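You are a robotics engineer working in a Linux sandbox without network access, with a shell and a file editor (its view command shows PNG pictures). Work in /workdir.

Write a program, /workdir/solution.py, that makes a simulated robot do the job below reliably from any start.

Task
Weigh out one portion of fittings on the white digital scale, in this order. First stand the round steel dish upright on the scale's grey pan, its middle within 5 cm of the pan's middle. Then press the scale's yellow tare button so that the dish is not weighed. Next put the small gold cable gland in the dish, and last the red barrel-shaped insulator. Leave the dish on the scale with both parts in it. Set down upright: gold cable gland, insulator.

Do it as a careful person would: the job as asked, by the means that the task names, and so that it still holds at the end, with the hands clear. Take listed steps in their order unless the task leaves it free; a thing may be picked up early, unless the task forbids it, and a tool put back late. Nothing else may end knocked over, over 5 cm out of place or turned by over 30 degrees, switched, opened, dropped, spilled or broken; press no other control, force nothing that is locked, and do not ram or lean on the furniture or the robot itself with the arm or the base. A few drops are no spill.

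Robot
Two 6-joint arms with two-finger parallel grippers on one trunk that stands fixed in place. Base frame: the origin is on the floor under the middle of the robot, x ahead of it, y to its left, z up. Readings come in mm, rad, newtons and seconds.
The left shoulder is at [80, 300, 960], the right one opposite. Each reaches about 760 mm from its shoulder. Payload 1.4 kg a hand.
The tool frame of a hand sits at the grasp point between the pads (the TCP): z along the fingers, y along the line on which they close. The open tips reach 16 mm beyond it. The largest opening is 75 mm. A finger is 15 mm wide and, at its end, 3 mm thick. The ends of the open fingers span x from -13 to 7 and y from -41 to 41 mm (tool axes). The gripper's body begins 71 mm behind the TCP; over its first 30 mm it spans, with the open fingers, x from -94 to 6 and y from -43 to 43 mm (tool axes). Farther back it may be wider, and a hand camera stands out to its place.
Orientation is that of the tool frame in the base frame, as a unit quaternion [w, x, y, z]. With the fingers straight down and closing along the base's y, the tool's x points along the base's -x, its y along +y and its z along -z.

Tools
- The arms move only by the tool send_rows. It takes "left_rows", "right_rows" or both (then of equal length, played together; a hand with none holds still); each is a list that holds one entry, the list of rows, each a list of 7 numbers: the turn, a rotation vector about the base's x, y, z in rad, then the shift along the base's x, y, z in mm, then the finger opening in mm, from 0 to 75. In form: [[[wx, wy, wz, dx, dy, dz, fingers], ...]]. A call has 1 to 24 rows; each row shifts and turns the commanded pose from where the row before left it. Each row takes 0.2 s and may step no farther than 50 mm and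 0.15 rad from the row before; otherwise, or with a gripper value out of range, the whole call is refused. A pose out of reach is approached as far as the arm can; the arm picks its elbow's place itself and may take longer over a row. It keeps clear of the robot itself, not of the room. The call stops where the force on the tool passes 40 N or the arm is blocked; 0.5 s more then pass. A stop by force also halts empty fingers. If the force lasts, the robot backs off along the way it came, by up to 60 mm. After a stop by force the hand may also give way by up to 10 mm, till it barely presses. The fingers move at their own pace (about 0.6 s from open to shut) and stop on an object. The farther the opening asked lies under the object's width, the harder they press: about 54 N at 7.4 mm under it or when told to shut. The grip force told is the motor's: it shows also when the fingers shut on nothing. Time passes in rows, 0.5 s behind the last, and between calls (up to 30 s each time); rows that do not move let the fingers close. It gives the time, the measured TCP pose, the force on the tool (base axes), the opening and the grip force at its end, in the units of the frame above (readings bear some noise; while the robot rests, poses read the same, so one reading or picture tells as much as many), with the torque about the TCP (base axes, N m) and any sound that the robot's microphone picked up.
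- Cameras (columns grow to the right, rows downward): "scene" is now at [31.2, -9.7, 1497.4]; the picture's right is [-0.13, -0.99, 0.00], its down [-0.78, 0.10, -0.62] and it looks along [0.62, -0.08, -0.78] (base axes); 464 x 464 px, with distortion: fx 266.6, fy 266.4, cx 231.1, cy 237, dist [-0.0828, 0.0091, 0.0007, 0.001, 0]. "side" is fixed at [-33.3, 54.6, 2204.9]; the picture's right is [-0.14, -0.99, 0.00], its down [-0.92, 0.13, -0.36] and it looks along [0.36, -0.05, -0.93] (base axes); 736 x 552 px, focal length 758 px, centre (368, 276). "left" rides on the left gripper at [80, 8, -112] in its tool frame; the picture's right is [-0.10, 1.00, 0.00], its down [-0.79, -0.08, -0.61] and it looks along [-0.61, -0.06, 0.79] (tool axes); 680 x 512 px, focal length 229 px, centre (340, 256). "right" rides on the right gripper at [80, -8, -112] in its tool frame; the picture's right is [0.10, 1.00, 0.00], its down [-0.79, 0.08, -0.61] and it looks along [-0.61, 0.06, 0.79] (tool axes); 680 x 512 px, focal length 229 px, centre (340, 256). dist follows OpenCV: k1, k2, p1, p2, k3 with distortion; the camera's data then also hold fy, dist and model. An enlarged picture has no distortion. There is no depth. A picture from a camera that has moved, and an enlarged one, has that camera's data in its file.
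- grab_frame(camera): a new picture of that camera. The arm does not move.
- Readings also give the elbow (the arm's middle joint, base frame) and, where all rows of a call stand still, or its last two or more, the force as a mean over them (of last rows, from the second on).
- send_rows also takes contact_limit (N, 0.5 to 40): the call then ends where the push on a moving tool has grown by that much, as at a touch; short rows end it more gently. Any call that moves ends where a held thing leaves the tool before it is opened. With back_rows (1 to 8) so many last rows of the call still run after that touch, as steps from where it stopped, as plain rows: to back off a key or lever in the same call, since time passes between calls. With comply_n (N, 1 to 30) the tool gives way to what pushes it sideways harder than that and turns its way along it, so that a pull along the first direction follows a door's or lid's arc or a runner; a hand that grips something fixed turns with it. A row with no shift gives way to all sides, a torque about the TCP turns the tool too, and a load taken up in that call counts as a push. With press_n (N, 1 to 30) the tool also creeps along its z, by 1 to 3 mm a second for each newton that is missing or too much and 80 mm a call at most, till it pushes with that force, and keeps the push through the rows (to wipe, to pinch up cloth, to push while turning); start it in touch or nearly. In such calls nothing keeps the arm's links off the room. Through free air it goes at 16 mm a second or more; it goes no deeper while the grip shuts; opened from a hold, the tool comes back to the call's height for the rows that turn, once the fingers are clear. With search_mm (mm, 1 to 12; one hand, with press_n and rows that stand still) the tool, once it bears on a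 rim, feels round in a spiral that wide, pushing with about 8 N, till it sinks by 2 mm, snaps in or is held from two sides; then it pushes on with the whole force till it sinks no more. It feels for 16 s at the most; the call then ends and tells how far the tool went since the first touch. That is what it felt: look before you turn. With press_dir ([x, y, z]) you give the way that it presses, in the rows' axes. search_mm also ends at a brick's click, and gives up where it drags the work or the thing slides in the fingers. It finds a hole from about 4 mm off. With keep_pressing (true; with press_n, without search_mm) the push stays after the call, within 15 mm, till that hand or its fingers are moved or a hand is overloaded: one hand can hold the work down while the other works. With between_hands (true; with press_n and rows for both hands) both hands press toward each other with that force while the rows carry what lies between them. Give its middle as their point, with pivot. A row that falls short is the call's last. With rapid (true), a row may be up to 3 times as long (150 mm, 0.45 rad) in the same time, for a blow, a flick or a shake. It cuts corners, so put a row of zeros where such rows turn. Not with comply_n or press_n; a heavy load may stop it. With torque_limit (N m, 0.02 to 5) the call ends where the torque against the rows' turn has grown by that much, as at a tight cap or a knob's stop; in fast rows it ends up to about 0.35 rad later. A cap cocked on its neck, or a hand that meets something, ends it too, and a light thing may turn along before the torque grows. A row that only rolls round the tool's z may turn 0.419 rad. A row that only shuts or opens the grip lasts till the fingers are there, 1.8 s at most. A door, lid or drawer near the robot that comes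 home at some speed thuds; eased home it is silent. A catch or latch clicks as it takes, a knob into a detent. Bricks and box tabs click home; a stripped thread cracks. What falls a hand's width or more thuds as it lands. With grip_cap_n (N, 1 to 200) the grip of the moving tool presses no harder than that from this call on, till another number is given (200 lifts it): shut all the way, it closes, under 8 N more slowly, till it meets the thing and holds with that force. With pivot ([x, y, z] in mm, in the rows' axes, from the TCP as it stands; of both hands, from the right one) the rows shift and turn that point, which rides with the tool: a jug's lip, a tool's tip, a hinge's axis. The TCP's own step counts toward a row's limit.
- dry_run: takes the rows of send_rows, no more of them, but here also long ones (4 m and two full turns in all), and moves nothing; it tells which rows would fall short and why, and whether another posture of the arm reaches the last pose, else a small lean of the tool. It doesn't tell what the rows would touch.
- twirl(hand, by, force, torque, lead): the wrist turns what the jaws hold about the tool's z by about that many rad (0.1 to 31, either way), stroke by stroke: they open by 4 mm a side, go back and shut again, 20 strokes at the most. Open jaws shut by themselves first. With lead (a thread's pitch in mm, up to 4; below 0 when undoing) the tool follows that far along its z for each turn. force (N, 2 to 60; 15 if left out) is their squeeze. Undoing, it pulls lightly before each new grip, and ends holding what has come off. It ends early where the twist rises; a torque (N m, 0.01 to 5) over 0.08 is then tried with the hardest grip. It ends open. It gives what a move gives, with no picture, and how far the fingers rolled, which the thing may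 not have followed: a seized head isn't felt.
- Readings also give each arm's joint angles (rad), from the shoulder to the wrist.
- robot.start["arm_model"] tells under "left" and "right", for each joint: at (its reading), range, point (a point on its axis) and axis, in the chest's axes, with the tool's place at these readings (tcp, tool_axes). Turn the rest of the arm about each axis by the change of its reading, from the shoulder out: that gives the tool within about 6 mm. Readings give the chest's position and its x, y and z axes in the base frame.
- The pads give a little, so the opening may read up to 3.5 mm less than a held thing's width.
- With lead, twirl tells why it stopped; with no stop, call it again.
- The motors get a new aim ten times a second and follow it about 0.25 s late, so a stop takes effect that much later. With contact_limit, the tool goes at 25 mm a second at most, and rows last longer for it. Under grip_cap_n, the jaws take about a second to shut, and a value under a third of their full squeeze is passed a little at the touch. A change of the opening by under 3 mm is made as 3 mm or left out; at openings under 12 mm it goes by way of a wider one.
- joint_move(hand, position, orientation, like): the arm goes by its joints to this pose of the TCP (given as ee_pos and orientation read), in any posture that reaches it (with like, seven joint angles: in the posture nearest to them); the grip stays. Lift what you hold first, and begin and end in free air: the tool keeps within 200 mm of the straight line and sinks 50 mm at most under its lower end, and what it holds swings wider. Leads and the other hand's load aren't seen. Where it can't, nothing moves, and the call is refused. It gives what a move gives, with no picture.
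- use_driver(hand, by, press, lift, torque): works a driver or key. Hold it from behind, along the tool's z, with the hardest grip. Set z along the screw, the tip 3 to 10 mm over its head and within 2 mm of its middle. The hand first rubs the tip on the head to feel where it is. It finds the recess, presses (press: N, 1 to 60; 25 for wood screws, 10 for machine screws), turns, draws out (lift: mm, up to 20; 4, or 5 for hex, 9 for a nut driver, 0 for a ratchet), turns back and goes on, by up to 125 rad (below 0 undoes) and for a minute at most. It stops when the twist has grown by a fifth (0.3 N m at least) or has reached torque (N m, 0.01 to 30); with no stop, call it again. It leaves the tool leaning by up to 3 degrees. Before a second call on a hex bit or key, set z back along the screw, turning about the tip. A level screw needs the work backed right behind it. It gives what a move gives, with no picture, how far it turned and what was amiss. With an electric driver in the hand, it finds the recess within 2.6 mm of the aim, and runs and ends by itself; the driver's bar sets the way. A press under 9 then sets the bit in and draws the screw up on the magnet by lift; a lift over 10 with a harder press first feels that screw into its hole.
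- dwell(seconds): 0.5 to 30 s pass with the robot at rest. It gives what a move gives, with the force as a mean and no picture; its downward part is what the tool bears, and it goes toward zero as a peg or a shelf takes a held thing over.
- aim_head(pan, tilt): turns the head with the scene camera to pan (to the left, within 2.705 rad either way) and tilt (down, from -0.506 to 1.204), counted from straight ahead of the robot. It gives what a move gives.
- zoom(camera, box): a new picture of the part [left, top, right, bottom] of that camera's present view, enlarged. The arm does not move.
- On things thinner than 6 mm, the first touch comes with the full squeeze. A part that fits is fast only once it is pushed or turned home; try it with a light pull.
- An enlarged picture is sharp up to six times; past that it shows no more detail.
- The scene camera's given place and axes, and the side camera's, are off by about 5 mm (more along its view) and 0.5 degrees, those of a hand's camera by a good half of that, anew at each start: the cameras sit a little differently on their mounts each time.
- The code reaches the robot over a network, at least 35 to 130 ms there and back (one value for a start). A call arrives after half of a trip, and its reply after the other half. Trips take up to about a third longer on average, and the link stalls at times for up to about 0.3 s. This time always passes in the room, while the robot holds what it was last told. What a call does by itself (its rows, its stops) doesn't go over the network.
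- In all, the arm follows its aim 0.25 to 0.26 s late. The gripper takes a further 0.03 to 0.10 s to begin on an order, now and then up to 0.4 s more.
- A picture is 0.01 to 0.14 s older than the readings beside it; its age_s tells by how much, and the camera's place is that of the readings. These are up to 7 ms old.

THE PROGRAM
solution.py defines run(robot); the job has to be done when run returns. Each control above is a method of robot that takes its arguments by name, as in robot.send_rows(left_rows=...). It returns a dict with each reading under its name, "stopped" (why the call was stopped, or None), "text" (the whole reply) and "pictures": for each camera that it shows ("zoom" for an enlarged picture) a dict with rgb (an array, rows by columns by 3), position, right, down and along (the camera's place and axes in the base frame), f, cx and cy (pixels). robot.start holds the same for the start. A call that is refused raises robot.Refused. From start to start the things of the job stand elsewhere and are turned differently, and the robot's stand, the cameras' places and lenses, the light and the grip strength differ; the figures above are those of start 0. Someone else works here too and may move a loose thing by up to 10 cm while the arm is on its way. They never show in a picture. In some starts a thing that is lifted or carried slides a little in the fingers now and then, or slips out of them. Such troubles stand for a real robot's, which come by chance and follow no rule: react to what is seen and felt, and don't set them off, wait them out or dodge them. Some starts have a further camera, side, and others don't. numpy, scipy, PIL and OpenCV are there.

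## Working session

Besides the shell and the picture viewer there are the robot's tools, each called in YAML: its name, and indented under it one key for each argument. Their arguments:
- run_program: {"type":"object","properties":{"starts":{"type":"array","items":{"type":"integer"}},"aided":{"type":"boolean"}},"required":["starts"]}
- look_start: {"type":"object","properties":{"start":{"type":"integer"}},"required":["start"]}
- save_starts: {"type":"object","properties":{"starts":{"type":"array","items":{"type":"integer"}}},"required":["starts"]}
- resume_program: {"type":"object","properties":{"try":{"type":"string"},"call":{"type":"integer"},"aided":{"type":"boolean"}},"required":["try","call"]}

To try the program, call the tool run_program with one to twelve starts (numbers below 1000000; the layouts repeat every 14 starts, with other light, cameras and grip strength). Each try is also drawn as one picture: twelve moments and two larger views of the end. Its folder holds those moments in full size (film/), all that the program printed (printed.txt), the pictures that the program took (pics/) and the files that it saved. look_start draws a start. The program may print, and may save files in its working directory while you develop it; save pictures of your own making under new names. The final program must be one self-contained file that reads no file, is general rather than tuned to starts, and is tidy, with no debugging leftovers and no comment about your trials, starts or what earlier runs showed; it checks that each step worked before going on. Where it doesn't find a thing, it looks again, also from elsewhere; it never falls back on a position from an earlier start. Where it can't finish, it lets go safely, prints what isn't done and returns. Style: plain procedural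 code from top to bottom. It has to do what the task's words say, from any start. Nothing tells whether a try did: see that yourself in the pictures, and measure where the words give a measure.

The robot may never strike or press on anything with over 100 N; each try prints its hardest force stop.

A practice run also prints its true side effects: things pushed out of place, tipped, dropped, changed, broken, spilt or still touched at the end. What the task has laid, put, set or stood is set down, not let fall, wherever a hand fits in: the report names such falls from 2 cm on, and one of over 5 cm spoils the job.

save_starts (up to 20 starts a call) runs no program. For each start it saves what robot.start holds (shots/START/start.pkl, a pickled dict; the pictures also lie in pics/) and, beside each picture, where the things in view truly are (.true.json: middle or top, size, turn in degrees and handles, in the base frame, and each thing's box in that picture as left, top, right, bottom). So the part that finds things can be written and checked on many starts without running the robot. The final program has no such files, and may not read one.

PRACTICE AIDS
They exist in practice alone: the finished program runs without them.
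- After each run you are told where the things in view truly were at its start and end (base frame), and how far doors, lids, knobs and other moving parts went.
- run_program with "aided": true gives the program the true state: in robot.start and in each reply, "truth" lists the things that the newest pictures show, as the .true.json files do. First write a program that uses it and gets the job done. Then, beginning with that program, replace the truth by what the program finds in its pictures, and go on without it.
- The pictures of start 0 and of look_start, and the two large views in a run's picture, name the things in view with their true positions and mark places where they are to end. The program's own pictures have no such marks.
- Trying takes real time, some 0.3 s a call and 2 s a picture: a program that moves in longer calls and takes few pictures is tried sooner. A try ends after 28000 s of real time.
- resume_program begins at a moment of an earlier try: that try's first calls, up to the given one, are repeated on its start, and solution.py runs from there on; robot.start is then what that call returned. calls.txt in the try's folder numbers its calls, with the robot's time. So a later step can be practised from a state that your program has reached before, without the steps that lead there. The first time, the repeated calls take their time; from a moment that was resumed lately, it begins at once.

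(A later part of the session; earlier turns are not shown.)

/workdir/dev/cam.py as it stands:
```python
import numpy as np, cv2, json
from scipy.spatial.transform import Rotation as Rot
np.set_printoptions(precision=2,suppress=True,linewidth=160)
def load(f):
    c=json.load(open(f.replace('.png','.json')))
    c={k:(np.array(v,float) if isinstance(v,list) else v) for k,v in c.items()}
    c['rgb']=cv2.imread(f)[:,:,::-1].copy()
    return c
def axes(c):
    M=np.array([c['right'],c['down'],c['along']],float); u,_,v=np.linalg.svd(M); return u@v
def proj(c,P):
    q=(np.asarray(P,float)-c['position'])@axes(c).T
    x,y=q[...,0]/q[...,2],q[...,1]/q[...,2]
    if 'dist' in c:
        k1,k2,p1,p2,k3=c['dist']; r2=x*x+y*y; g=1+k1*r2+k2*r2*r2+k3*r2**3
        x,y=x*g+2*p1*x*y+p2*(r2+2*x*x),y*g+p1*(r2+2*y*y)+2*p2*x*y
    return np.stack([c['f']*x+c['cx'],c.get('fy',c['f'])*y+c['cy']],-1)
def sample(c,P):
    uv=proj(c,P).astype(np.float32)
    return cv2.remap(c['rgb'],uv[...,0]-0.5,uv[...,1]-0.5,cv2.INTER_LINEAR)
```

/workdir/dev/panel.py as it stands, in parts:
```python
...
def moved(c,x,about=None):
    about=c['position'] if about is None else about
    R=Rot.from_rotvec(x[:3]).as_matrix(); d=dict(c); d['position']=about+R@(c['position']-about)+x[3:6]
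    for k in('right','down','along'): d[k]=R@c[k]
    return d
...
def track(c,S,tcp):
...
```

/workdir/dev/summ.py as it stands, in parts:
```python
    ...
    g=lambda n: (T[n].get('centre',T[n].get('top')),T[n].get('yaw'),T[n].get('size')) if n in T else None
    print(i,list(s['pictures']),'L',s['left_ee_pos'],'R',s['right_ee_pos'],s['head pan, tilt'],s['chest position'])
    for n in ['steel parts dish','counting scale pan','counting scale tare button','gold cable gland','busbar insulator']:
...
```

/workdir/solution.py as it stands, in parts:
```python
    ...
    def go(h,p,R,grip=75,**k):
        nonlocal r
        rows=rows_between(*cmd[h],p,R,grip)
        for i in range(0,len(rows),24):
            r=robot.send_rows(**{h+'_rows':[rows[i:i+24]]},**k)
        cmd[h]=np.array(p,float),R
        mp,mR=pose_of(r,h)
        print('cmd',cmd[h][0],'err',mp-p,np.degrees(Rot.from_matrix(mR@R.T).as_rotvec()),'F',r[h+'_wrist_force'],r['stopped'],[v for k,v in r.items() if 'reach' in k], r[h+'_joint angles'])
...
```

```bash
cd /workdir; export OMP_NUM_THREADS=1 OPENBLAS_NUM_THREADS=1; sed -i 's/^SCREWS=.*/SCREWS=np.array([[-.5,138,19.9],[-.5,138,71.4],[-.5,-138,19.9],[-.5,-138,71.4]])/; s/^LCD=.*/LCD=dict(x=-1.9,y0=3.0,y1=138,z0=28.5,z1=62.5)/; s/^BUT=.*/BUT=np.array([-6.4,-25,54.])/' dev/panel.py; python3 - <<'E'
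import sys; sys.path.insert(0,'dev')
from panel import *
log=pickle.load(open('runs/003_start1/log.pkl','rb'))
S=np.array([525,-157,860.])
def grid(im,a0,b0,k,step=10,da=1,db=1):
    im=np.ascontiguousarray(im)
    for i in range(0,im.shape[1],step*k):
        a=a0+da*i//k; cv2.line(im,(i,0),(i,im.shape[0]),(0,255,0) if a%50 else (255,0,0),1)
        if a%20==0: cv2.putText(im,str(a),(i+2,12),0,.4,(255,255,0),1)
    for i in range(0,im.shape[0],step*k):
        b=b0+db*i//k; cv2.line(im,(0,i),(im.shape[1],i),(0,255,0) if b%50 else (255,0,0),1)
        if b%20==0: cv2.putText(im,str(b),(2,i-2),0,.4,(255,255,0),1)
    return im
r=log[4][3]; tcp=np.array(r['right_ee_pos']); w,x,y,z=r['right_orientation']; R=Rot.from_quat([x,y,z,w]).as_matrix()
c=load('runs/003_start1/pics/028_right.png'); sc,e,obs,res=track(c,S,tcp); print(tcp,e,res.std())
R=Rot.from_rotvec(e[:3]).as_matrix()@R; tcp=tcp+e[3:]; ch=moved(c,e,tcp-e[3:])
cs=load('runs/003_start1/pics/030_zoom.png')
# align the side view on the gland's hole
k=4; X,Z=np.meshgrid(np.arange(-120,110,1/k),np.arange(-210,40,1/k))
ims=[]
for Y in (-37.5,-8):
    im=sample(cs,tcp+np.stack([X,X*0+Y,Z],-1)@R.T); im=(255*(im/255.)**.6).astype(np.uint8)
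    ims.append(grid(im,-120,-210,k))
cv2.imwrite('dev/m1.png',np.hstack(ims)[:,:,::-1])
ims=[]
for P in ([474,-177,860],[440,-107,860]):
    P=np.array(P,float); d=P-ch['position']; d[2]=0; d/=np.linalg.norm(d); n=np.array([d[1],-d[0],0])
    k=10; U,Z=np.meshgrid(np.arange(-30,30,1/k),np.arange(50,-10,-1/k))
    ims.append(grid(sample(ch,P+U[...,None]*n+Z[...,None]*[0,0,1]),-30,50,k,5,1,-1))
cd=load('runs/002_start1/pics/005_zoom.png')
k=3; X,Y=np.meshgrid(np.arange(100,-100,-1/k),np.arange(100,-100,-1/k),indexing='ij')
ims.append(grid(sample(cd,np.stack([X+507,Y+110,X*0+902],-1)),100,100,k,10,-1,-1))
print(cd['position'],ch['position'])
cv2.imwrite('dev/m2.png',np.hstack(ims)[:,:,::-1])
E
```

```text
[ 431.3 -176.1  947.2] [ 0.05  0.06 -0.07 -2.16 -1.45 -5.5 ] 0.07234182990312035
[  34.2   -8.1 1501.3] [ 299.11 -219.05  955.26]
```

View /workdir/dev/m1.png

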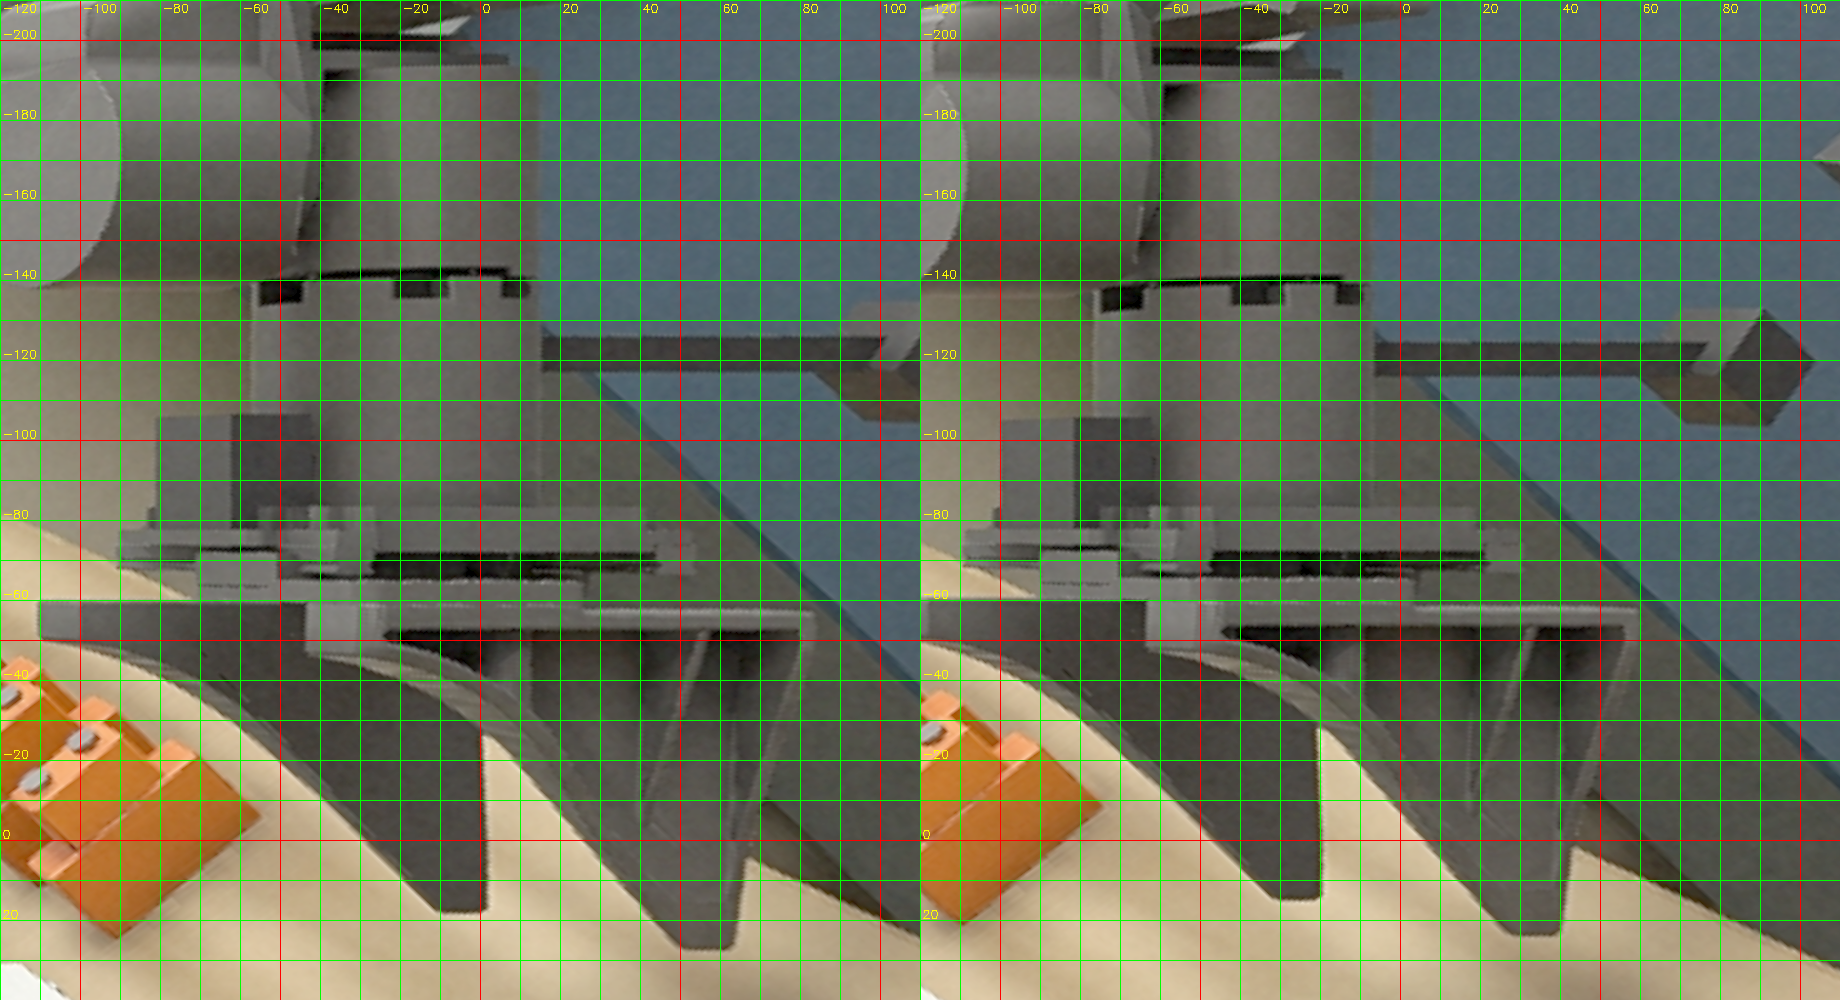

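View /workdir/dev/m2.png

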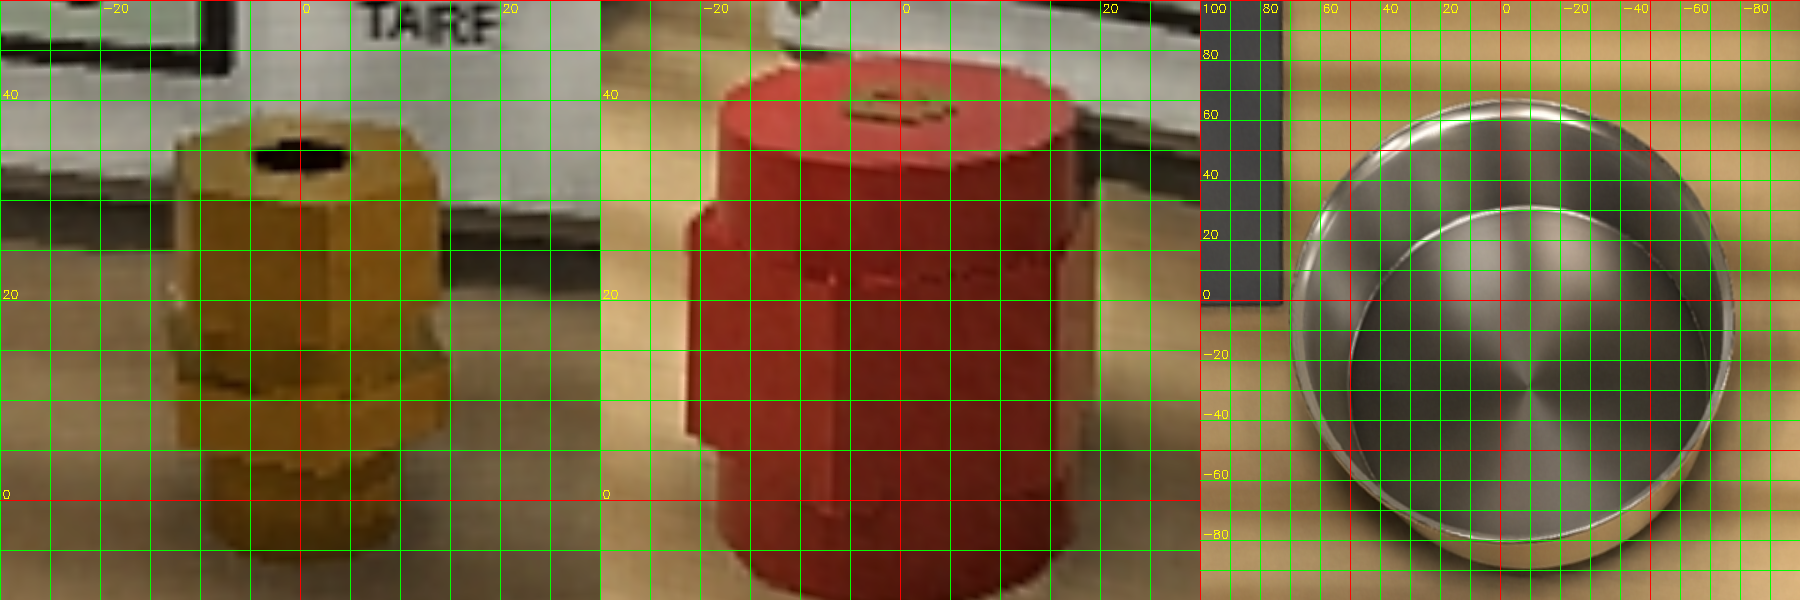

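```bash
cd /workdir; export OMP_NUM_THREADS=1 OPENBLAS_NUM_THREADS=1; cat > dev/tips.py <<'E'
import sys; sys.path.insert(0,'dev')
from panel import *
def tips(c,p,R,gray):
    out=[]
    for s in (-1,1):
        u,v=proj(c,p+R@[6,s*39,16]).round().astype(int)
        g=cv2.resize(gray[v-16:v+24,u-20:u+20].astype(np.float32),None,fx=5,fy=5,interpolation=cv2.INTER_CUBIC)
        lo,hi=np.percentile(g,4),np.percentile(g,60)
        n,l=cv2.connectedComponents((g<(lo+hi)/2).astype(np.uint8))
        k=np.bincount(l[-1][l[-1]>0],minlength=1).argmax()
        ys,xs=np.nonzero(l==k); top=ys<ys.min()+10
        out.append([u-20+(xs[top].mean()+.5)/5,v-16+ys.min()/5])
    return np.array(out)
def pose(r,h):
    w,x,y,z=r[h+'_orientation']; return np.array(r[h+'_ee_pos']),Rot.from_quat([x,y,z,w]).as_matrix()
def mount(c,p,R,uv):
    f=lambda m:np.r_[(proj(dict(c,position=c['position']+R@m),p+np.array([[6,-39,16],[6,39,16]])@R.T)-uv).ravel()/.5,m/30]
    r=least_squares(f,np.zeros(3)); return r.x,r.fun[:4]*.5
A={'left':[],'right':[]}
for i in range(20):
    s=pickle.load(open(f'shots/{i}/start.pkl','rb'))
    for h in A:
        c=s['pictures'][h]; p,R=pose(s,h); uv=tips(c,p,R,c['rgb'].mean(2)); m,e=mount(c,p,R,uv)
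        if abs(e).max()<1.5 and abs(m).max()<15: A[h].append(np.r_[m,R.T@(c['position']-p)])
for h in A: print(h,len(A[h]),np.median(A[h],0),np.std(A[h],0),np.abs(A[h]-np.median(A[h],0)).max(0))
for run in ('004_start3','004_start13'):
    T,am,log=pickle.load(open(f'runs/{run}/log.pkl','rb'))
    for h in A:
        L=[l for l in log if l[0]==h and l[1]=='cal']
        for k in (0,3,6):
            c=L[k][2]; p,R=pose(L[k][3],h); uv=tips(c,p,R,np.max([l[2]['rgb'].mean(2) for l in L[k:k+3]],0)); print(run,h,*mount(c,p,R,uv))
E
python3 dev/tips.py
```

```text
left 18 [  -1.73    1.6     1.75   80.29    6.62 -111.09] [2.93 1.63 3.18 0.21 0.16 0.25] [6.01 3.14 7.6  0.67 0.36 0.57]
right 14 [  -1.49    1.09   -0.98   80.46   -8.56 -110.77] [4.15 1.45 5.96 0.18 0.24 0.13] [10.82  4.25 13.57  0.47  0.5   0.32]
004_start3 left [-1.84  0.73 -1.38] [ 0.01  0.16 -0.01 -0.15]
004_start3 left [-1.75  1.69 -1.45] [ 0.01  0.1  -0.01 -0.09]
004_start3 left [-2.02  0.88 -1.56] [ 0.01  0.06 -0.   -0.06]
004_start3 right [-4.56  0.87  7.35] [ 0.03 -0.31 -0.03  0.32]
004_start3 right [-4.57  0.85  8.14] [ 0.05 -0.58 -0.05  0.6 ]
004_start3 right [-4.08  1.03  7.5 ] [ 0.07 -0.74 -0.07  0.77]
004_start13 left [-2.41  3.88  0.55] [ 0.03  0.3  -0.02 -0.29]
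004_start13 left [-3.08  4.01  0.83] [ 0.05  0.62 -0.05 -0.6 ]
004_start13 left [-1.83  3.86  0.9 ] [ 0.02  0.23 -0.02 -0.23]
004_start13 right [-0.76  0.67  2.48] [-0.    0.06  0.   -0.07]
004_start13 right [-0.44  0.55  2.88] [-0.02  0.27  0.02 -0.27]
004_start13 right [-0.61  1.36  2.  ] [-0.02  0.27  0.02 -0.28]
```

```bash
cd /workdir; mkdir -p src; cat > src/10_head.py <<'E'
"""Weigh out one portion of fittings: dish on the scale, tare, then gland and insulator into the dish.

The scale's front panel is the landmark for everything. The head camera places the things
relative to it, and each hand camera uses it to learn where its hand truly is.
Lengths are in mm. A pose is a pair (position, rotation matrix) in the base frame.
"""
import cv2
import numpy as np
from scipy import ndimage
from scipy.optimize import least_squares
from scipy.spatial import cKDTree
from scipy.spatial.transform import Rotation

UP = np.array([0.0, 0.0, 1.0])
SIDE = {"left": 1, "right": -1}
COUNTER_Z = 860.0

# The arm: the place of its upright axis, its links, and its wrist's middle in tool axes.
ARM_X, ARM_Y, SHOULDER_Z, SHOULDER_OUT = 60.0, 300.0, 960.0, 20.0
UPPER_ARM, FOREARM, FOREARM_KINK, WRIST_LINK = 264.0, 252.2, 0.240, 74.0
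WRIST = np.array([-44.0, 0.0, -166.3])
FINGERTIPS = np.array([[6.0, -38.8, 16.0], [6.0, 38.8, 16.0]])
OPEN = 75.0

# The scale, from the point of the counter under the middle of its front: x inward, y left, z up.
PAN = np.array([160.0, 0.0, 97.0])
BUTTON = np.array([-11.0, -25.0, 54.0])
BUTTON_BLOB = np.array([-6.4, -25.0, 54.0])
SCREWS = np.array([[-0.5, y, z] for y in (138.0, -138.0) for z in (19.9, 71.4)])
FRAME_X, FRAME_Y, FRAME_Z = -1.9, (3.0, 138.0), (28.5, 62.5)
SCALE_BOXES = [((0, -150, 0), (300, 150, 82)), ((45, -125, 0), (275, 125, 97)),
               ((-22, -115, 10), (0, -80, 46)), ((-11, -37, 42), (0, -13, 66))]

# The dish, and the parts as stacks of (radius, bottom, top).
RIM_RADIUS, RIM_Z, FLOOR_RADIUS, FLOOR_Z, WALL_FLARE = 73.5, 42.0, 60.0, 14.0, np.radians(20)
PARTS = {
    "gland": {"stack": [(10, 0, 8), (13.2, 8, 14), (12.5, 14, 35)], "radius": 14.0, "height": 35.0,
              "width": (20.0, 29.0), "hold": 25.0, "spread": 32.0},
    "insulator": {"stack": [(18, 0, 7), (19.9, 7, 29), (18, 29, 40)], "radius": 21.0, "height": 40.0,
                  "width": (32.0, 43.0), "hold": 25.0, "spread": 26.0},
}


class Trouble(Exception):
    """A step did not go as planned."""


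# ---------------------------------------------------------------- geometry

def turn(vector):
    return Rotation.from_rotvec(vector).as_matrix()


def turn_between(start, end):
    return Rotation.from_matrix(end @ start.T).as_rotvec()


def yaw(angle):
    return turn(np.multiply.outer(angle, UP))


def level(angle):
    """Level unit vector(s) at this azimuth."""
    return np.stack([np.cos(angle), np.sin(angle), np.zeros_like(angle)], -1)


def leaning(heading, tilt):
    """Tool rotation(s) with the fingers closing level and leaning by tilt from straight down."""
    return yaw(heading) @ turn(np.multiply.outer(np.pi - tilt, [0.0, 1.0, 0.0]))


def grid(*axes):
    return [a.ravel() for a in np.meshgrid(*axes, indexing="ij")]


def on_scale(scale, points):
    return scale[0] + np.asarray(points, float) @ scale[1].T


# ---------------------------------------------------------------- the arm and its errors

def arm_base(hand):
    return np.array([ARM_X, SIDE[hand] * ARM_Y, SHOULDER_Z])


def azimuth(hand, point):
    offset = point - arm_base(hand)
    return np.arctan2(offset[..., 1], offset[..., 0])


def posture(hand, position, rotation):
    """Joint angles for the pose(s), and by how many rad the tightest joint is within its range."""
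    wrist = position + rotation @ WRIST - arm_base(hand)
    swing = np.arctan2(wrist[..., 1], wrist[..., 0])
    local = yaw(-swing) @ rotation
    pitch = np.arctan2(local[..., 0, 2], local[..., 2, 2]) % (2 * np.pi)
    sideways = -np.arcsin(np.clip(local[..., 1, 2], -1, 1))
    roll = np.arctan2(local[..., 1, 0], local[..., 1, 1])
    out = np.hypot(wrist[..., 0], wrist[..., 1]) - SHOULDER_OUT - WRIST_LINK * np.sin(pitch)
    high = wrist[..., 2] - WRIST_LINK * np.cos(pitch)
    bend = np.arccos(np.clip((out ** 2 + high ** 2 - UPPER_ARM ** 2 - FOREARM ** 2)
                             / (2 * UPPER_ARM * FOREARM), -1, 1))
    shoulder = np.arctan2(out, high) - np.arctan2(FOREARM * np.sin(bend), UPPER_ARM + FOREARM * np.cos(bend))
    nod = pitch - shoulder - bend - FOREARM_KINK
    room = np.min([1.6 - abs(swing), shoulder + 0.9, 1.9 - shoulder, bend - 0.27, 2.7 - bend,
                   1.45 - abs(nod), 1.35 - abs(sideways), 1.95 - abs(roll)], 0)
    return np.stack([swing, shoulder, bend, nod, sideways, roll], -1), room


def error_basis(hand, position, rotation):
    """The tool's turn and shift (rows) per joint offset, base shift and tool error (columns)."""
    (swing, shoulder, bend, nod, _, _), _ = posture(hand, position, rotation)
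    ahead, across = level(swing), level(swing + np.pi / 2)
    pitch = shoulder + bend + FOREARM_KINK + nod
    top = arm_base(hand) + SHOULDER_OUT * ahead
    elbow = top + UPPER_ARM * (np.sin(shoulder) * ahead + np.cos(shoulder) * UP)
    wrist = position + rotation @ WRIST
    joints = [(arm_base(hand), UP), (top, across), (elbow, across),
              (wrist - WRIST_LINK * (np.sin(pitch) * ahead + np.cos(pitch) * UP), across),
              (wrist, np.cos(pitch) * ahead - np.sin(pitch) * UP), (wrist, rotation[:, 2])]
    columns = [np.r_[axis, np.cross(axis, position - point)] for point, axis in joints]
    columns += [np.r_[0, 0, 0, axis] for axis in np.r_[np.eye(3), rotation.T]]
    columns += [np.r_[axis, 0, 0, 0] for axis in rotation.T]
    return np.array(columns).T


ERROR_SPREAD = np.array([0.015, 0.012, 0.012, 0.03, 0.03, 0.03] + [7.0] * 3 + [2.0] * 3 + [0.012] * 3)
PLAY = np.array([0.003] * 3 + [0.9] * 3)


def hand_error(job, hand, position, rotation):
    """Turn about the TCP and shift from a pose as read to the true one, by the panel views so far."""
    weight, evidence = np.diag(ERROR_SPREAD ** -2), np.zeros(len(ERROR_SPREAD))
    for basis, error, information in job["views"][hand]:
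        weight = weight + basis.T @ information @ basis
        evidence = evidence + basis.T @ information @ error
    return error_basis(hand, position, rotation) @ np.linalg.solve(weight, evidence)


def read_pose(job, hand):
    w, x, y, z = job["now"][hand + "_orientation"]
    return np.array(job["now"][hand + "_ee_pos"], float), Rotation.from_quat([x, y, z, w]).as_matrix()


def true_pose(job, hand):
    position, rotation = read_pose(job, hand)
    error = hand_error(job, hand, position, rotation)
    return position + error[3:], turn(error[:3]) @ rotation


def as_read(job, hand, position, rotation):
    """What the readings show when the tool truly has this pose."""
    read = position, rotation
    for _ in range(3):
        error = hand_error(job, hand, *read)
        read = position - error[3:], turn(-error[:3]) @ rotation
    return read


E
cat > src/20_motion.py <<'E'
# ---------------------------------------------------------------- moving

def within_reach(hand, position, rotation):
    """The pose, drawn in towards the arm's base as far as the arm's length demands."""
    inward = -level(azimuth(hand, position))
    tries = position + np.arange(0, 200, 1.0)[:, None] * inward
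    angles, _ = posture(hand, tries, rotation)
    return tries[np.argmax(angles[:, 2] > 0.27)], rotation


def route(hand, start, end, step):
    """Poses from start to end, swinging about the arm's base, with a soft start and stop."""
    base = arm_base(hand)
    swing = azimuth(hand, start[0]), azimuth(hand, end[0])
    points = [yaw(-a) @ (pose[0] - base) for a, pose in zip(swing, (start, end))]
    first, last = [yaw(-a) @ pose[1] for a, pose in zip(swing, (start, end))]
    twist = turn_between(first, last)
    length = np.linalg.norm(points[1] - points[0]) + abs(swing[1] - swing[0]) * max(points[0][0], points[1][0])
    angle = np.linalg.norm(twist) + abs(swing[1] - swing[0])
    count = int(np.ceil(1.5 * max(length / step, angle / min(0.12, step / 150), 0.1)))
    poses = []
    for t in np.arange(1, count + 1) / count:
        s = t * t * (3 - 2 * t)
        frame = yaw(swing[0] + s * (swing[1] - swing[0]))
        poses.append(within_reach(hand, base + frame @ (points[0] + s * (points[1] - points[0])),
                                  frame @ turn(s * twist) @ first))
    return poses


def play(job, hand, poses, **options):
    """Lead the commanded pose through these poses. Returns why the robot stopped early, or None."""
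    rows = []
    for position, rotation in poses:
        shift, twist = position - job["aim"][hand][0], turn_between(job["aim"][hand][1], rotation)
        count = int(np.ceil(max(np.linalg.norm(shift) / 48, np.linalg.norm(twist) / 0.14, 0.1)))
        rows += [[float(v) for v in np.r_[twist / count, shift / count, job["grip"][hand]]]] * count
        job["aim"][hand] = position, rotation
    for first in range(0, len(rows), 24):
        job["now"] = job["robot"].send_rows(**{hand + "_rows": [rows[first:first + 24]]}, **options)
        if job["now"]["stopped"]:
            job["aim"][hand] = read_pose(job, hand)
            return job["now"]["stopped"]
    return None


def travel(job, hand, *poses, step=35.0):
    """Go through true poses in free air."""
    path = [job["aim"][hand]]
    for pose in poses:
        path += route(hand, path[-1], as_read(job, hand, *pose), step)
    stopped = play(job, hand, path[1:])
    if stopped:
        raise Trouble(f"the {hand} hand was stopped: {stopped}")


def nudge(job, hand, shift, twist=(0, 0, 0), step=10.0, **options):
    """Shift and turn the commanded pose along a straight line."""
    position, rotation = job["aim"][hand]
    count = int(np.ceil(max(np.linalg.norm(shift) / step, np.linalg.norm(twist) / 0.06, 0.1)))
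    shares = np.arange(1, count + 1) / count
    return play(job, hand, [(position + s * np.asarray(shift), turn(s * np.asarray(twist)) @ rotation)
                            for s in shares], **options)


def settle(job, hand, position, rotation, within=1.5):
    """Go straight to a near true pose and work off the lag of the soft joints."""
    target = as_read(job, hand, position, rotation)
    for _ in range(10):
        now = read_pose(job, hand)
        shift, twist = target[0] - now[0], turn_between(now[1], target[1])
        if np.linalg.norm(shift) < within and np.linalg.norm(twist) < 0.012:
            return
        if np.linalg.norm(job["aim"][hand][0] - now[0]) > 25:
            raise Trouble(f"the {hand} hand is held up")
        stopped = nudge(job, hand, shift, twist)
        if stopped:
            raise Trouble(f"the {hand} hand was stopped: {stopped}")


def set_grip(job, hand, opening, **options):
    job["grip"][hand] = opening
    play(job, hand, [job["aim"][hand]] * 4, **options)
    return job["now"][hand + "_finger_gap"]


def rest_pose(hand, outward=0.45):
    heading = SIDE[hand] * outward
    return arm_base(hand) + 260 * level(heading) + 110 * UP, leaning(heading, np.radians(45))


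def raised(hand, pose, height):
    return within_reach(hand, np.r_[pose[0][:2], height], pose[1])


def park(job, hand, outward=0.45):
    """Lift the hand and take it out of the head camera's way."""
    pose = true_pose(job, hand)
    rest = rest_pose(hand, outward)
    if np.linalg.norm(pose[0] - rest[0]) > 25:
        upright = pose[1][2, 2] < -0.9
        travel(job, hand, raised(hand, pose, max(pose[0][2], COUNTER_Z + (95 if upright else 190))), rest)


E
cat > src/30_plan.py <<'E'
# ---------------------------------------------------------------- planning

def finger_balls(opening):
    """Balls (x, y, z, radius) in tool axes that outline both fingers."""
    corners = np.array([[5, 1.5, 14.5, 1.5], [-4, 1.5, 14.5, 1.5], [-20, 3, -5, 3], [-52, 5, -35, 5],
                        [-92, 7, -56, 7], [0, 24, -56, 7], [3, 3.5, -10, 3.5], [5, 1.5, 14.5, 1.5],
                        [4, 3, -10, 3], [2, 5, -56, 5]])
    balls = np.concatenate([np.linspace(a, b, 2 + int(np.linalg.norm(a - b) / 9))[1:]
                            for a, b in zip(corners, corners[1:])])
    balls[:, 1] += opening / 2
    return np.concatenate([balls, balls * [1, -1, 1, 1]])


def body_balls(hand):
    """Balls in tool axes that outline the gripper's body, its camera and the wrist."""
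    balls = [[x, y, -82, 14] for x in (-80, -44, -8) for y in (-34, 0, 34)]
    balls += [[-44, 0, z, 36] for z in (-115, -150, -190, -230)]
    balls += [[x, SIDE[hand] * 8, -122, 7] for x in (10, 25, 40, 55, 70)]
    return np.array(balls + [[86, SIDE[hand] * 8, -119, 17]], float)


def box_distance(points, low, high):
    beyond = np.maximum(np.subtract(low, points), np.subtract(points, high))
    return np.linalg.norm(np.maximum(beyond, 0), axis=-1) + np.minimum(beyond.max(-1), 0)


def post_distance(aside, above):
    return np.hypot(np.maximum(aside, 0), np.maximum(above, 0)) + np.minimum(np.maximum(aside, above), 0)


def free_space(job, points, things):
    """Distance from points to the counter, the scale, other clutter and the given things."""
    local = (points - job["scale"][0]) @ job["scale"][1]
    distances = [local[..., 2], post_distance(points[..., 0] - 170, points[..., 2] - 900)]
    distances += [box_distance(local, *box) for box in SCALE_BOXES]
    if job["clutter"] is not None:
        distances.append(post_distance(job["clutter"].query(points[..., :2])[0] - 3, local[..., 2] - 55))
    for name, foot in things.items():
        out, high = np.linalg.norm(points[..., :2] - foot[:2], axis=-1), points[..., 2] - foot[2]
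        if name == "dish":
            wall = np.array([np.sin(WALL_FLARE), np.cos(WALL_FLARE)])
            from_rim = np.stack([out - RIM_RADIUS + 2, high - RIM_Z + 2], -1)
            distances.append(np.linalg.norm(from_rim - np.minimum(from_rim @ wall, 0)[..., None] * wall, axis=-1) - 2)
            distances.append(post_distance(out - FLOOR_RADIUS, high - FLOOR_Z))
        else:
            distances.append(post_distance(out - PARTS[name]["radius"], high - PARTS[name]["height"]))
    return np.min(distances, 0)


def clearance(job, positions, rotations, balls, things):
    points = positions[:, None] + np.einsum("nij,kj->nki", rotations, balls[:, :3])
    return (free_space(job, points, things) - balls[:, 3]).min(1)


def pose_cost(job, hand, positions, rotations, opening, things, taken=None, lift=15.0):
    """How awkward each pose is: near a joint's end or near something. Infinite where it will not do.

    The fingers may touch the thing named by taken."""
    angles, room = posture(hand, positions, rotations)
    room = np.minimum(room, posture(hand, positions + lift * UP, rotations)[1] + 0.02)
    cost = np.full(len(room), np.inf)
    fine = room > 0.05
    if fine.any():
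        others = {name: foot for name, foot in things.items() if name != taken}
        fingers = clearance(job, positions[fine], rotations[fine], finger_balls(opening), others)
        body = clearance(job, positions[fine], rotations[fine], body_balls(hand), things)
        cost[fine] = np.where((fingers > 3) & (body > 4),
                              6 * np.exp(-room[fine] / 0.15) + 12 * np.exp(-fingers / 4) + 10 * np.exp(-body / 7)
                              + 0.5 * angles[fine, 4] ** 2 + 0.1 * angles[fine, 5] ** 2, np.inf)
    return cost


def without(things, name):
    return {other: foot for other, foot in things.items() if other != name}


def rim_grasp(bearing, slant, flip):
    """Tool pose(s) from the dish's foot for a pinch on its wall, with the fingers slanting along the rim."""
    outward = level(bearing)
    up_wall = np.sin(WALL_FLARE) * outward + np.cos(WALL_FLARE) * UP
    closing = flip * (np.cos(WALL_FLARE) * outward - np.sin(WALL_FLARE) * UP)
    rotation = np.stack([np.cross(closing, -up_wall), closing, -up_wall], -1) @ turn([0.0, -slant, 0.0])
    return (RIM_RADIUS - 3) * outward + RIM_Z * UP - 5 * up_wall, rotation, up_wall


def plan_dish(job, feet, penalties, hands=tuple(SIDE)):
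    """The best way to take the dish and stand it at one of these feet, or None."""
    things = job["things"]
    bearings = np.radians(np.arange(0, 360, 7.5))
    which, bearing = grid(np.arange(len(feet)), bearings)
    best = None
    for hand in hands:
        for slant, flip in zip(*grid(np.radians(np.r_[0:45:9, 45:61:3]), [1, -1])):
            offset, rotation, up_wall = rim_grasp(bearings, slant, flip)
            take = pose_cost(job, hand, things["dish"] + offset, rotation, 30, things, "dish", 45)
            if not np.isfinite(take.min()):
                continue
            put_offset, put_rotation, put_wall = rim_grasp(bearing, slant, flip)
            put = penalties[which] + pose_cost(job, hand, feet[which] + put_offset, put_rotation, 20,
                                               without(things, "dish"))
            i, k = take.argmin(), put.argmin()
            cost = take[i] + put[k]
            if np.isfinite(cost) and (best is None or cost < best["cost"]):
                best = {"cost": cost, "hand": hand, "offset": offset[i], "rotation": rotation[i],
                        "up_wall": up_wall[i], "foot": feet[which[k]], "swing": bearing[k] - bearings[i]}
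    return best


def pan_spots(job):
    """Places for the dish on the pan. The middle is best, but the parts have to reach the dish too."""
    middle = on_scale(job["scale"], PAN)
    angle, distance = grid(np.radians(np.arange(0, 360, 20.0)), [12.0, 22.0, 29.0, 35.0])
    feet = np.r_[[middle], middle + distance[:, None] * level(angle)]
    reach = np.min([np.linalg.norm((feet - arm_base(hand))[:, :2], axis=1) for hand in SIDE], 0)
    off = np.linalg.norm(feet - middle, axis=1)
    return feet, (off / 25) ** 2 + 0.15 * np.maximum(reach - 610, 0)


def plan_part(job, name, feet, penalties, hands=tuple(SIDE)):
    """The best way to take an upright part and stand it at one of these feet, or None."""
    things, part = job["things"], PARTS[name]
    grasp = things[name] + part["hold"] * UP
    which, put_aside = grid(np.arange(len(feet)), np.radians(np.arange(-30, 31, 10.0)))
    spots = feet[which] + part["hold"] * UP
    tilts = np.radians(np.r_[0:36:6, 36:65:2])
    best = None
    for hand in hands:
        headings = azimuth(hand, grasp) + np.radians(np.arange(-60, 61, 5.0))
        put_headings = azimuth(hand, spots) + put_aside
        puts = [penalties[which] + pose_cost(job, hand, spots, leaning(put_headings, tilt), 2 * part["radius"] + 8,
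                                             without(things, name), lift=10) for tilt in tilts]
        for tilt, spare in zip(*grid(tilts, [24.0, 12.0])):
            opening = 2 * part["radius"] + spare
            take = pose_cost(job, hand, np.tile(grasp, (len(headings), 1)), leaning(headings, tilt), opening,
                             things, name, 60) + (24 - spare) / 6 + ((tilt - np.radians(42)) / 0.5) ** 2
            for put_tilt, put in zip(tilts, puts):
                mismatch = abs(np.degrees(put_tilt - tilt))
                cost = take.min() + put.min() + 1.5 * mismatch
                if mismatch < 6.5 and np.isfinite(cost) and (best is None or cost < best["cost"]):
                    k = put.argmin()
                    best = {"cost": cost, "hand": hand, "opening": opening, "foot": feet[which[k]],
                            "rotation": leaning(headings[take.argmin()], tilt),
                            "put_rotation": leaning(put_headings[k], put_tilt)}
    return best


def dish_spots(job, name):
    """Places for a part on the dish's floor, apart from the other part or from where that will go."""
    things, part = job["things"], PARTS[name]
    floor = things["dish"] + FLOOR_Z * UP
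    angle, share = grid(np.radians(np.arange(0, 360, 20.0)), [0.4, 0.75, 1.0])
    feet = np.r_[[floor], floor + part["spread"] * share[:, None] * level(angle)]
    other, = set(PARTS) - {name}
    if other in things and np.linalg.norm((things[other] - floor)[:2]) < RIM_RADIUS:
        rival = things[other]
    else:
        hand = min(SIDE, key=lambda h: np.linalg.norm(floor - arm_base(h)))
        rival = floor - PARTS[other]["spread"] * level(azimuth(hand, floor))
    gap = np.linalg.norm((feet - rival)[:, :2], axis=1) - part["radius"] - PARTS[other]["radius"]
    return feet, 12 * np.exp(-gap / 6) + np.linalg.norm(feet - floor, axis=1) / 50


def plan_press(job):
    """The best hand and rotation for pushing the button in with the shut fingertips, or None."""
    inward = job["scale"][1][:, 0]
    aside, tilt = grid(np.radians(np.arange(-20, 21, 5.0)), np.radians(np.arange(48, 69, 2.0)))
    rotations = leaning(np.arctan2(inward[1], inward[0]) + aside, tilt)
    touch = on_scale(job["scale"], BUTTON) - rotations @ PRESS_POINT
    best = None
    for hand in SIDE:
        cost = np.max([pose_cost(job, hand, touch - back * inward, rotations, 0, job["things"], lift=60)
                       for back in (12, 22)], 0) + (aside / 0.3) ** 2 + ((tilt - np.radians(62)) / 0.25) ** 2
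        if np.isfinite(cost.min()) and (best is None or cost.min() < best["cost"]):
            best = {"cost": cost.min(), "hand": hand, "rotation": rotations[cost.argmin()],
                    "position": touch[cost.argmin()]}
    return best


E
sed -i 's/^OPEN = 75.0/PRESS_POINT = np.array([-4.0, 0.0, 16.0])\nOPEN = 75.0/' src/10_head.py
cat > dev/testplan.py <<'E'
import pickle, json, glob, time, sys
exec(''.join(open(f).read() for f in ['src/10_head.py','src/20_motion.py','src/30_plan.py']))
np.set_printoptions(precision=1,suppress=True,linewidth=160)
def desc(hand,p,R):
    a,room=posture(hand,p,R); z=R[:,2]
    return 'hd%4.0f(az%4.0f) tilt%3.0f room%.2f'%(np.degrees(np.arctan2(z[1],z[0])),np.degrees(azimuth(hand,p)),np.degrees(np.arccos(-z[2])),room)
def layout(i):
    T={};cl=[]
    for f in glob.glob(f'shots/{i}/pics/*.true.json'):
        for t in json.load(open(f))['things']:
            T[t['name']]=t
            if t['name']=='terminal block': cl+=[np.array(t['centre'][:2])+[a,b] for a in range(-28,29,7) for b in (-8,8)]
    f=lambda n:np.r_[T[n]['centre'][:2],860]
    return dict(scale=(np.array(T['counting scale pan']['top'])-PAN,np.eye(3)),things=dict(dish=f('steel parts dish'),gland=f('gold cable gland'),insulator=f('busbar insulator')),clutter=cKDTree(cl))
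def whole(job,verbose=True):
    pr=print if verbose else lambda *a:None
    t=time.time(); P=plan_dish(job,*pan_spots(job))
    if P is None: pr('  NO DISH'); return 'dish'
    pr('  dish %.1f'%P['cost'],P['hand'],desc(P['hand'],job['things']['dish']+P['offset'],P['rotation']),'->',desc(P['hand'],P['foot']+yaw(P['swing'])@P['offset'],yaw(P['swing'])@P['rotation']),(P['foot']-on_scale(job['scale'],PAN))[:2],'%.1fs'%(time.time()-t))
    job['things']['dish']=P['foot']
    P=plan_press(job)
    if P is None: pr('  NO PRESS'); return 'press'
    pr('  press %.1f'%P['cost'],P['hand'],desc(P['hand'],P['position'],P['rotation']))
    for n in PARTS:
        t=time.time(); P=plan_part(job,n,*dish_spots(job,n))
        if P is None: pr('  NO',n); return n
        pr('  %s %.1f'%(n[:5],P['cost']),P['hand'],P['opening'],desc(P['hand'],job['things'][n]+25*UP,P['rotation']),'->',desc(P['hand'],P['foot']+25*UP,P['put_rotation']),(P['foot']-job['things']['dish'])[:2],'%.1fs'%(time.time()-t))
        job['things'][n]=P['foot']
if __name__=='__main__':
    for i in range(14):
        print(i); whole(layout(i))
E
export OMP_NUM_THREADS=1 OPENBLAS_NUM_THREADS=1; timeout 500 python3 dev/testplan.py
```

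```text
0
  dish 0.5 right hd  49(az  50) tilt 48 room0.69 -> hd  19(az  22) tilt 48 room0.91 [0. 0.] 1.5s
  press 1.2 right hd   0(az  20) tilt 56 room0.50
  gland 4.3 right 52.0 hd -36(az  14) tilt 48 room0.52 -> hd  17(az  17) tilt 48 room0.50 [24.5 20.6] 0.6s
  insul 3.1 right 66.0 hd  56(az  51) tilt 46 room0.72 -> hd  14(az  14) tilt 46 room0.82 [-19.9 -16.7] 0.6s
1
  dish 2.2 right hd  50(az  49) tilt 51 room0.72 -> hd  28(az  18) tilt 51 room0.75 [-27.3  -9.9] 0.7s
  press 1.1 right hd   0(az  15) tilt 56 room0.78
  gland 6.7 right 52.0 hd  17(az  17) tilt 52 room0.67 -> hd  15(az  15) tilt 52 room0.32 [ 5.6 31.5] 0.4s
  insul 3.7 right 66.0 hd  27(az  27) tilt 48 room0.72 -> hd  21(az  11) tilt 48 room0.47 [-19.9 -16.7] 0.4s
2
  dish 2.1 left hd  17(az  10) tilt 51 room0.82 -> hd -28(az -19) tilt 51 room0.75 [-27.3   9.9] 0.6s
  press 0.9 left hd   0(az -22) tilt 58 room0.85
  gland 6.7 left 52.0 hd -34(az -34) tilt 52 room0.56 -> hd -16(az -16) tilt 52 room0.32 [  5.6 -31.5] 0.4s
  insul 3.7 left 66.0 hd -11(az -11) tilt 48 room0.66 -> hd -22(az -12) tilt 48 room0.48 [-19.9  16.7] 0.4s
3
  dish 8.5 left hd -16(az -15) tilt 56 room0.93 -> hd -54(az -35) tilt 56 room0.33 [-35.   0.] 0.1s
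  press 1.0 right hd   0(az  27) tilt 58 room0.84
  gland 12.2 right 52.0 hd  28(az  28) tilt 54 room0.67 -> hd  20(az  20) tilt 54 room0.16 [ 16.  -27.7] 0.4s
  insul 6.1 right 66.0 hd  39(az  39) tilt 52 room0.92 -> hd   4(az  24) tilt 52 room0.28 [-26.   0.] 0.4s
4
  dish 0.8 right hd  67(az  46) tilt 54 room0.58 -> hd  15(az  17) tilt 54 room0.89 [0. 0.] 0.9s
  press 1.1 right hd   0(az  12) tilt 56 room0.55
  gland 5.1 right 52.0 hd -29(az  21) tilt 50 room0.54 -> hd   9(az   9) tilt 50 room0.36 [ 30.1 -10.9] 0.5s
  insul 3.2 right 66.0 hd  20(az  20) tilt 46 room0.64 -> hd  12(az  12) tilt 46 room0.64 [-24.4   8.9] 0.5s
5
  dish 0.4 right hd  43(az  40) tilt 51 room0.88 -> hd  20(az  11) tilt 51 room0.78 [0. 0.] 1.0s
  press 1.0 right hd   0(az   3) tilt 58 room0.58
  gland 6.6 right 52.0 hd -11(az -11) tilt 52 room0.49 -> hd   2(az   2) tilt 52 room0.35 [ 16.  -27.7] 0.4s
  insul 3.7 right 66.0 hd  17(az  17) tilt 48 room0.57 -> hd  -4(az   6) tilt 48 room0.52 [-24.4   8.9] 0.4s
6
  dish 1.3 right hd  39(az  39) tilt 56 room0.45 -> hd  16(az  17) tilt 56 room1.06 [0. 0.] 0.8s
  press 1.2 right hd   0(az  11) tilt 56 room0.49
  gland 4.3 right 52.0 hd  67(az  32) tilt 48 room0.53 -> hd   9(az   9) tilt 48 room0.41 [ 30.1 -10.9] 0.6s
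  insul 3.2 right 66.0 hd  40(az  40) tilt 46 room0.67 -> hd  11(az  11) tilt 46 room0.74 [-24.4   8.9] 0.6s
7
  dish 9.1 right hd  76(az  55) tilt 56 room0.40 -> hd  39(az  27) tilt 56 room0.67 [-32.9 -12. ] 0.3s
  press 1.6 right hd  10(az  26) tilt 56 room0.99
  gland 14.0 right 52.0 hd  31(az  36) tilt 54 room0.48 -> hd  24(az  24) tilt 56 room0.19 [-5.6 31.5] 0.3s
  insul 6.1 right 66.0 hd  57(az  52) tilt 52 room0.71 -> hd  31(az  21) tilt 52 room0.34 [-19.9 -16.7] 0.3s
8
  dish 1.0 right hd  39(az  45) tilt 56 room0.53 -> hd  24(az  21) tilt 56 room0.94 [0. 0.] 0.9s
  press 1.1 right hd   0(az  18) tilt 58 room0.58
  gland 5.4 right 52.0 hd  35(az  30) tilt 52 room0.56 -> hd  16(az  16) tilt 52 room0.33 [24.5 20.6] 0.5s
  insul 3.5 right 66.0 hd  48(az  23) tilt 46 room0.49 -> hd  14(az  14) tilt 46 room0.57 [-19.9 -16.7] 0.5s
9
  dish 0.4 right hd  50(az  50) tilt 51 room0.69 -> hd  13(az  11) tilt 51 room0.86 [0. 0.] 1.2s
  press 1.1 right hd   0(az   4) tilt 56 room0.54
  gland 5.0 right 52.0 hd  28(az  13) tilt 50 room0.48 -> hd   4(az   4) tilt 50 room0.32 [ 30.1 -10.9] 0.5s
  insul 3.2 right 66.0 hd  32(az  32) tilt 46 room0.79 -> hd   6(az   6) tilt 46 room0.63 [-24.4   8.9] 0.5s
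10
  dish 0.5 right hd  60(az  48) tilt 54 room0.72 -> hd  22(az  17) tilt 54 room0.96 [0. 0.] 1.0s
  press 1.1 right hd   0(az  12) tilt 56 room0.55
  gland 5.0 right 52.0 hd -35(az  10) tilt 50 room0.53 -> hd   9(az   9) tilt 50 room0.35 [ 30.1 -10.9] 0.5s
  insul 3.2 right 66.0 hd  41(az  41) tilt 46 room0.79 -> hd  12(az  12) tilt 46 room0.63 [-24.4   8.9] 0.5s
11
  dish 0.5 right hd  37(az  41) tilt 54 room0.84 -> hd  15(az  16) tilt 54 room0.92 [0. 0.] 1.2s
  press 1.1 right hd   0(az  11) tilt 56 room0.54
  gland 4.8 right 52.0 hd  43(az   8) tilt 50 room0.53 -> hd   8(az   8) tilt 50 room0.38 [ 30.1 -10.9] 0.5s
  insul 3.2 right 66.0 hd  26(az  26) tilt 46 room0.68 -> hd  11(az  11) tilt 46 room0.66 [-24.4   8.9] 0.5s
12
  dish 8.2 left hd -32(az -15) tilt 59 room1.06 -> hd -55(az -36) tilt 59 room0.35 [-35.   0.] 0.1s
  press 1.0 right hd   0(az  26) tilt 58 room0.86
  gland 10.8 right 52.0 hd  -5(az  20) tilt 54 room0.50 -> hd  25(az  25) tilt 54 room0.20 [-5.6 31.5] 0.4s
  insul 5.2 right 66.0 hd  40(az  40) tilt 50 room0.90 -> hd  20(az  20) tilt 50 room0.32 [-13.  -22.5] 0.4s
13
  dish 9.4 right hd  69(az  53) tilt 56 room0.63 -> hd  31(az  22) tilt 56 room0.59 [-32.9 -12. ] 0.3s
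  press 0.9 right hd   0(az  20) tilt 58 room0.96
  gland 16.6 right 52.0 hd  33(az  33) tilt 54 room0.81 -> hd  14(az  14) tilt 58 room0.20 [ 16.  -27.7] 0.3s
  insul 6.6 right 66.0 hd  35(az  35) tilt 52 room0.98 -> hd   7(az  17) tilt 52 room0.25 [-26.   0.] 0.3s
```

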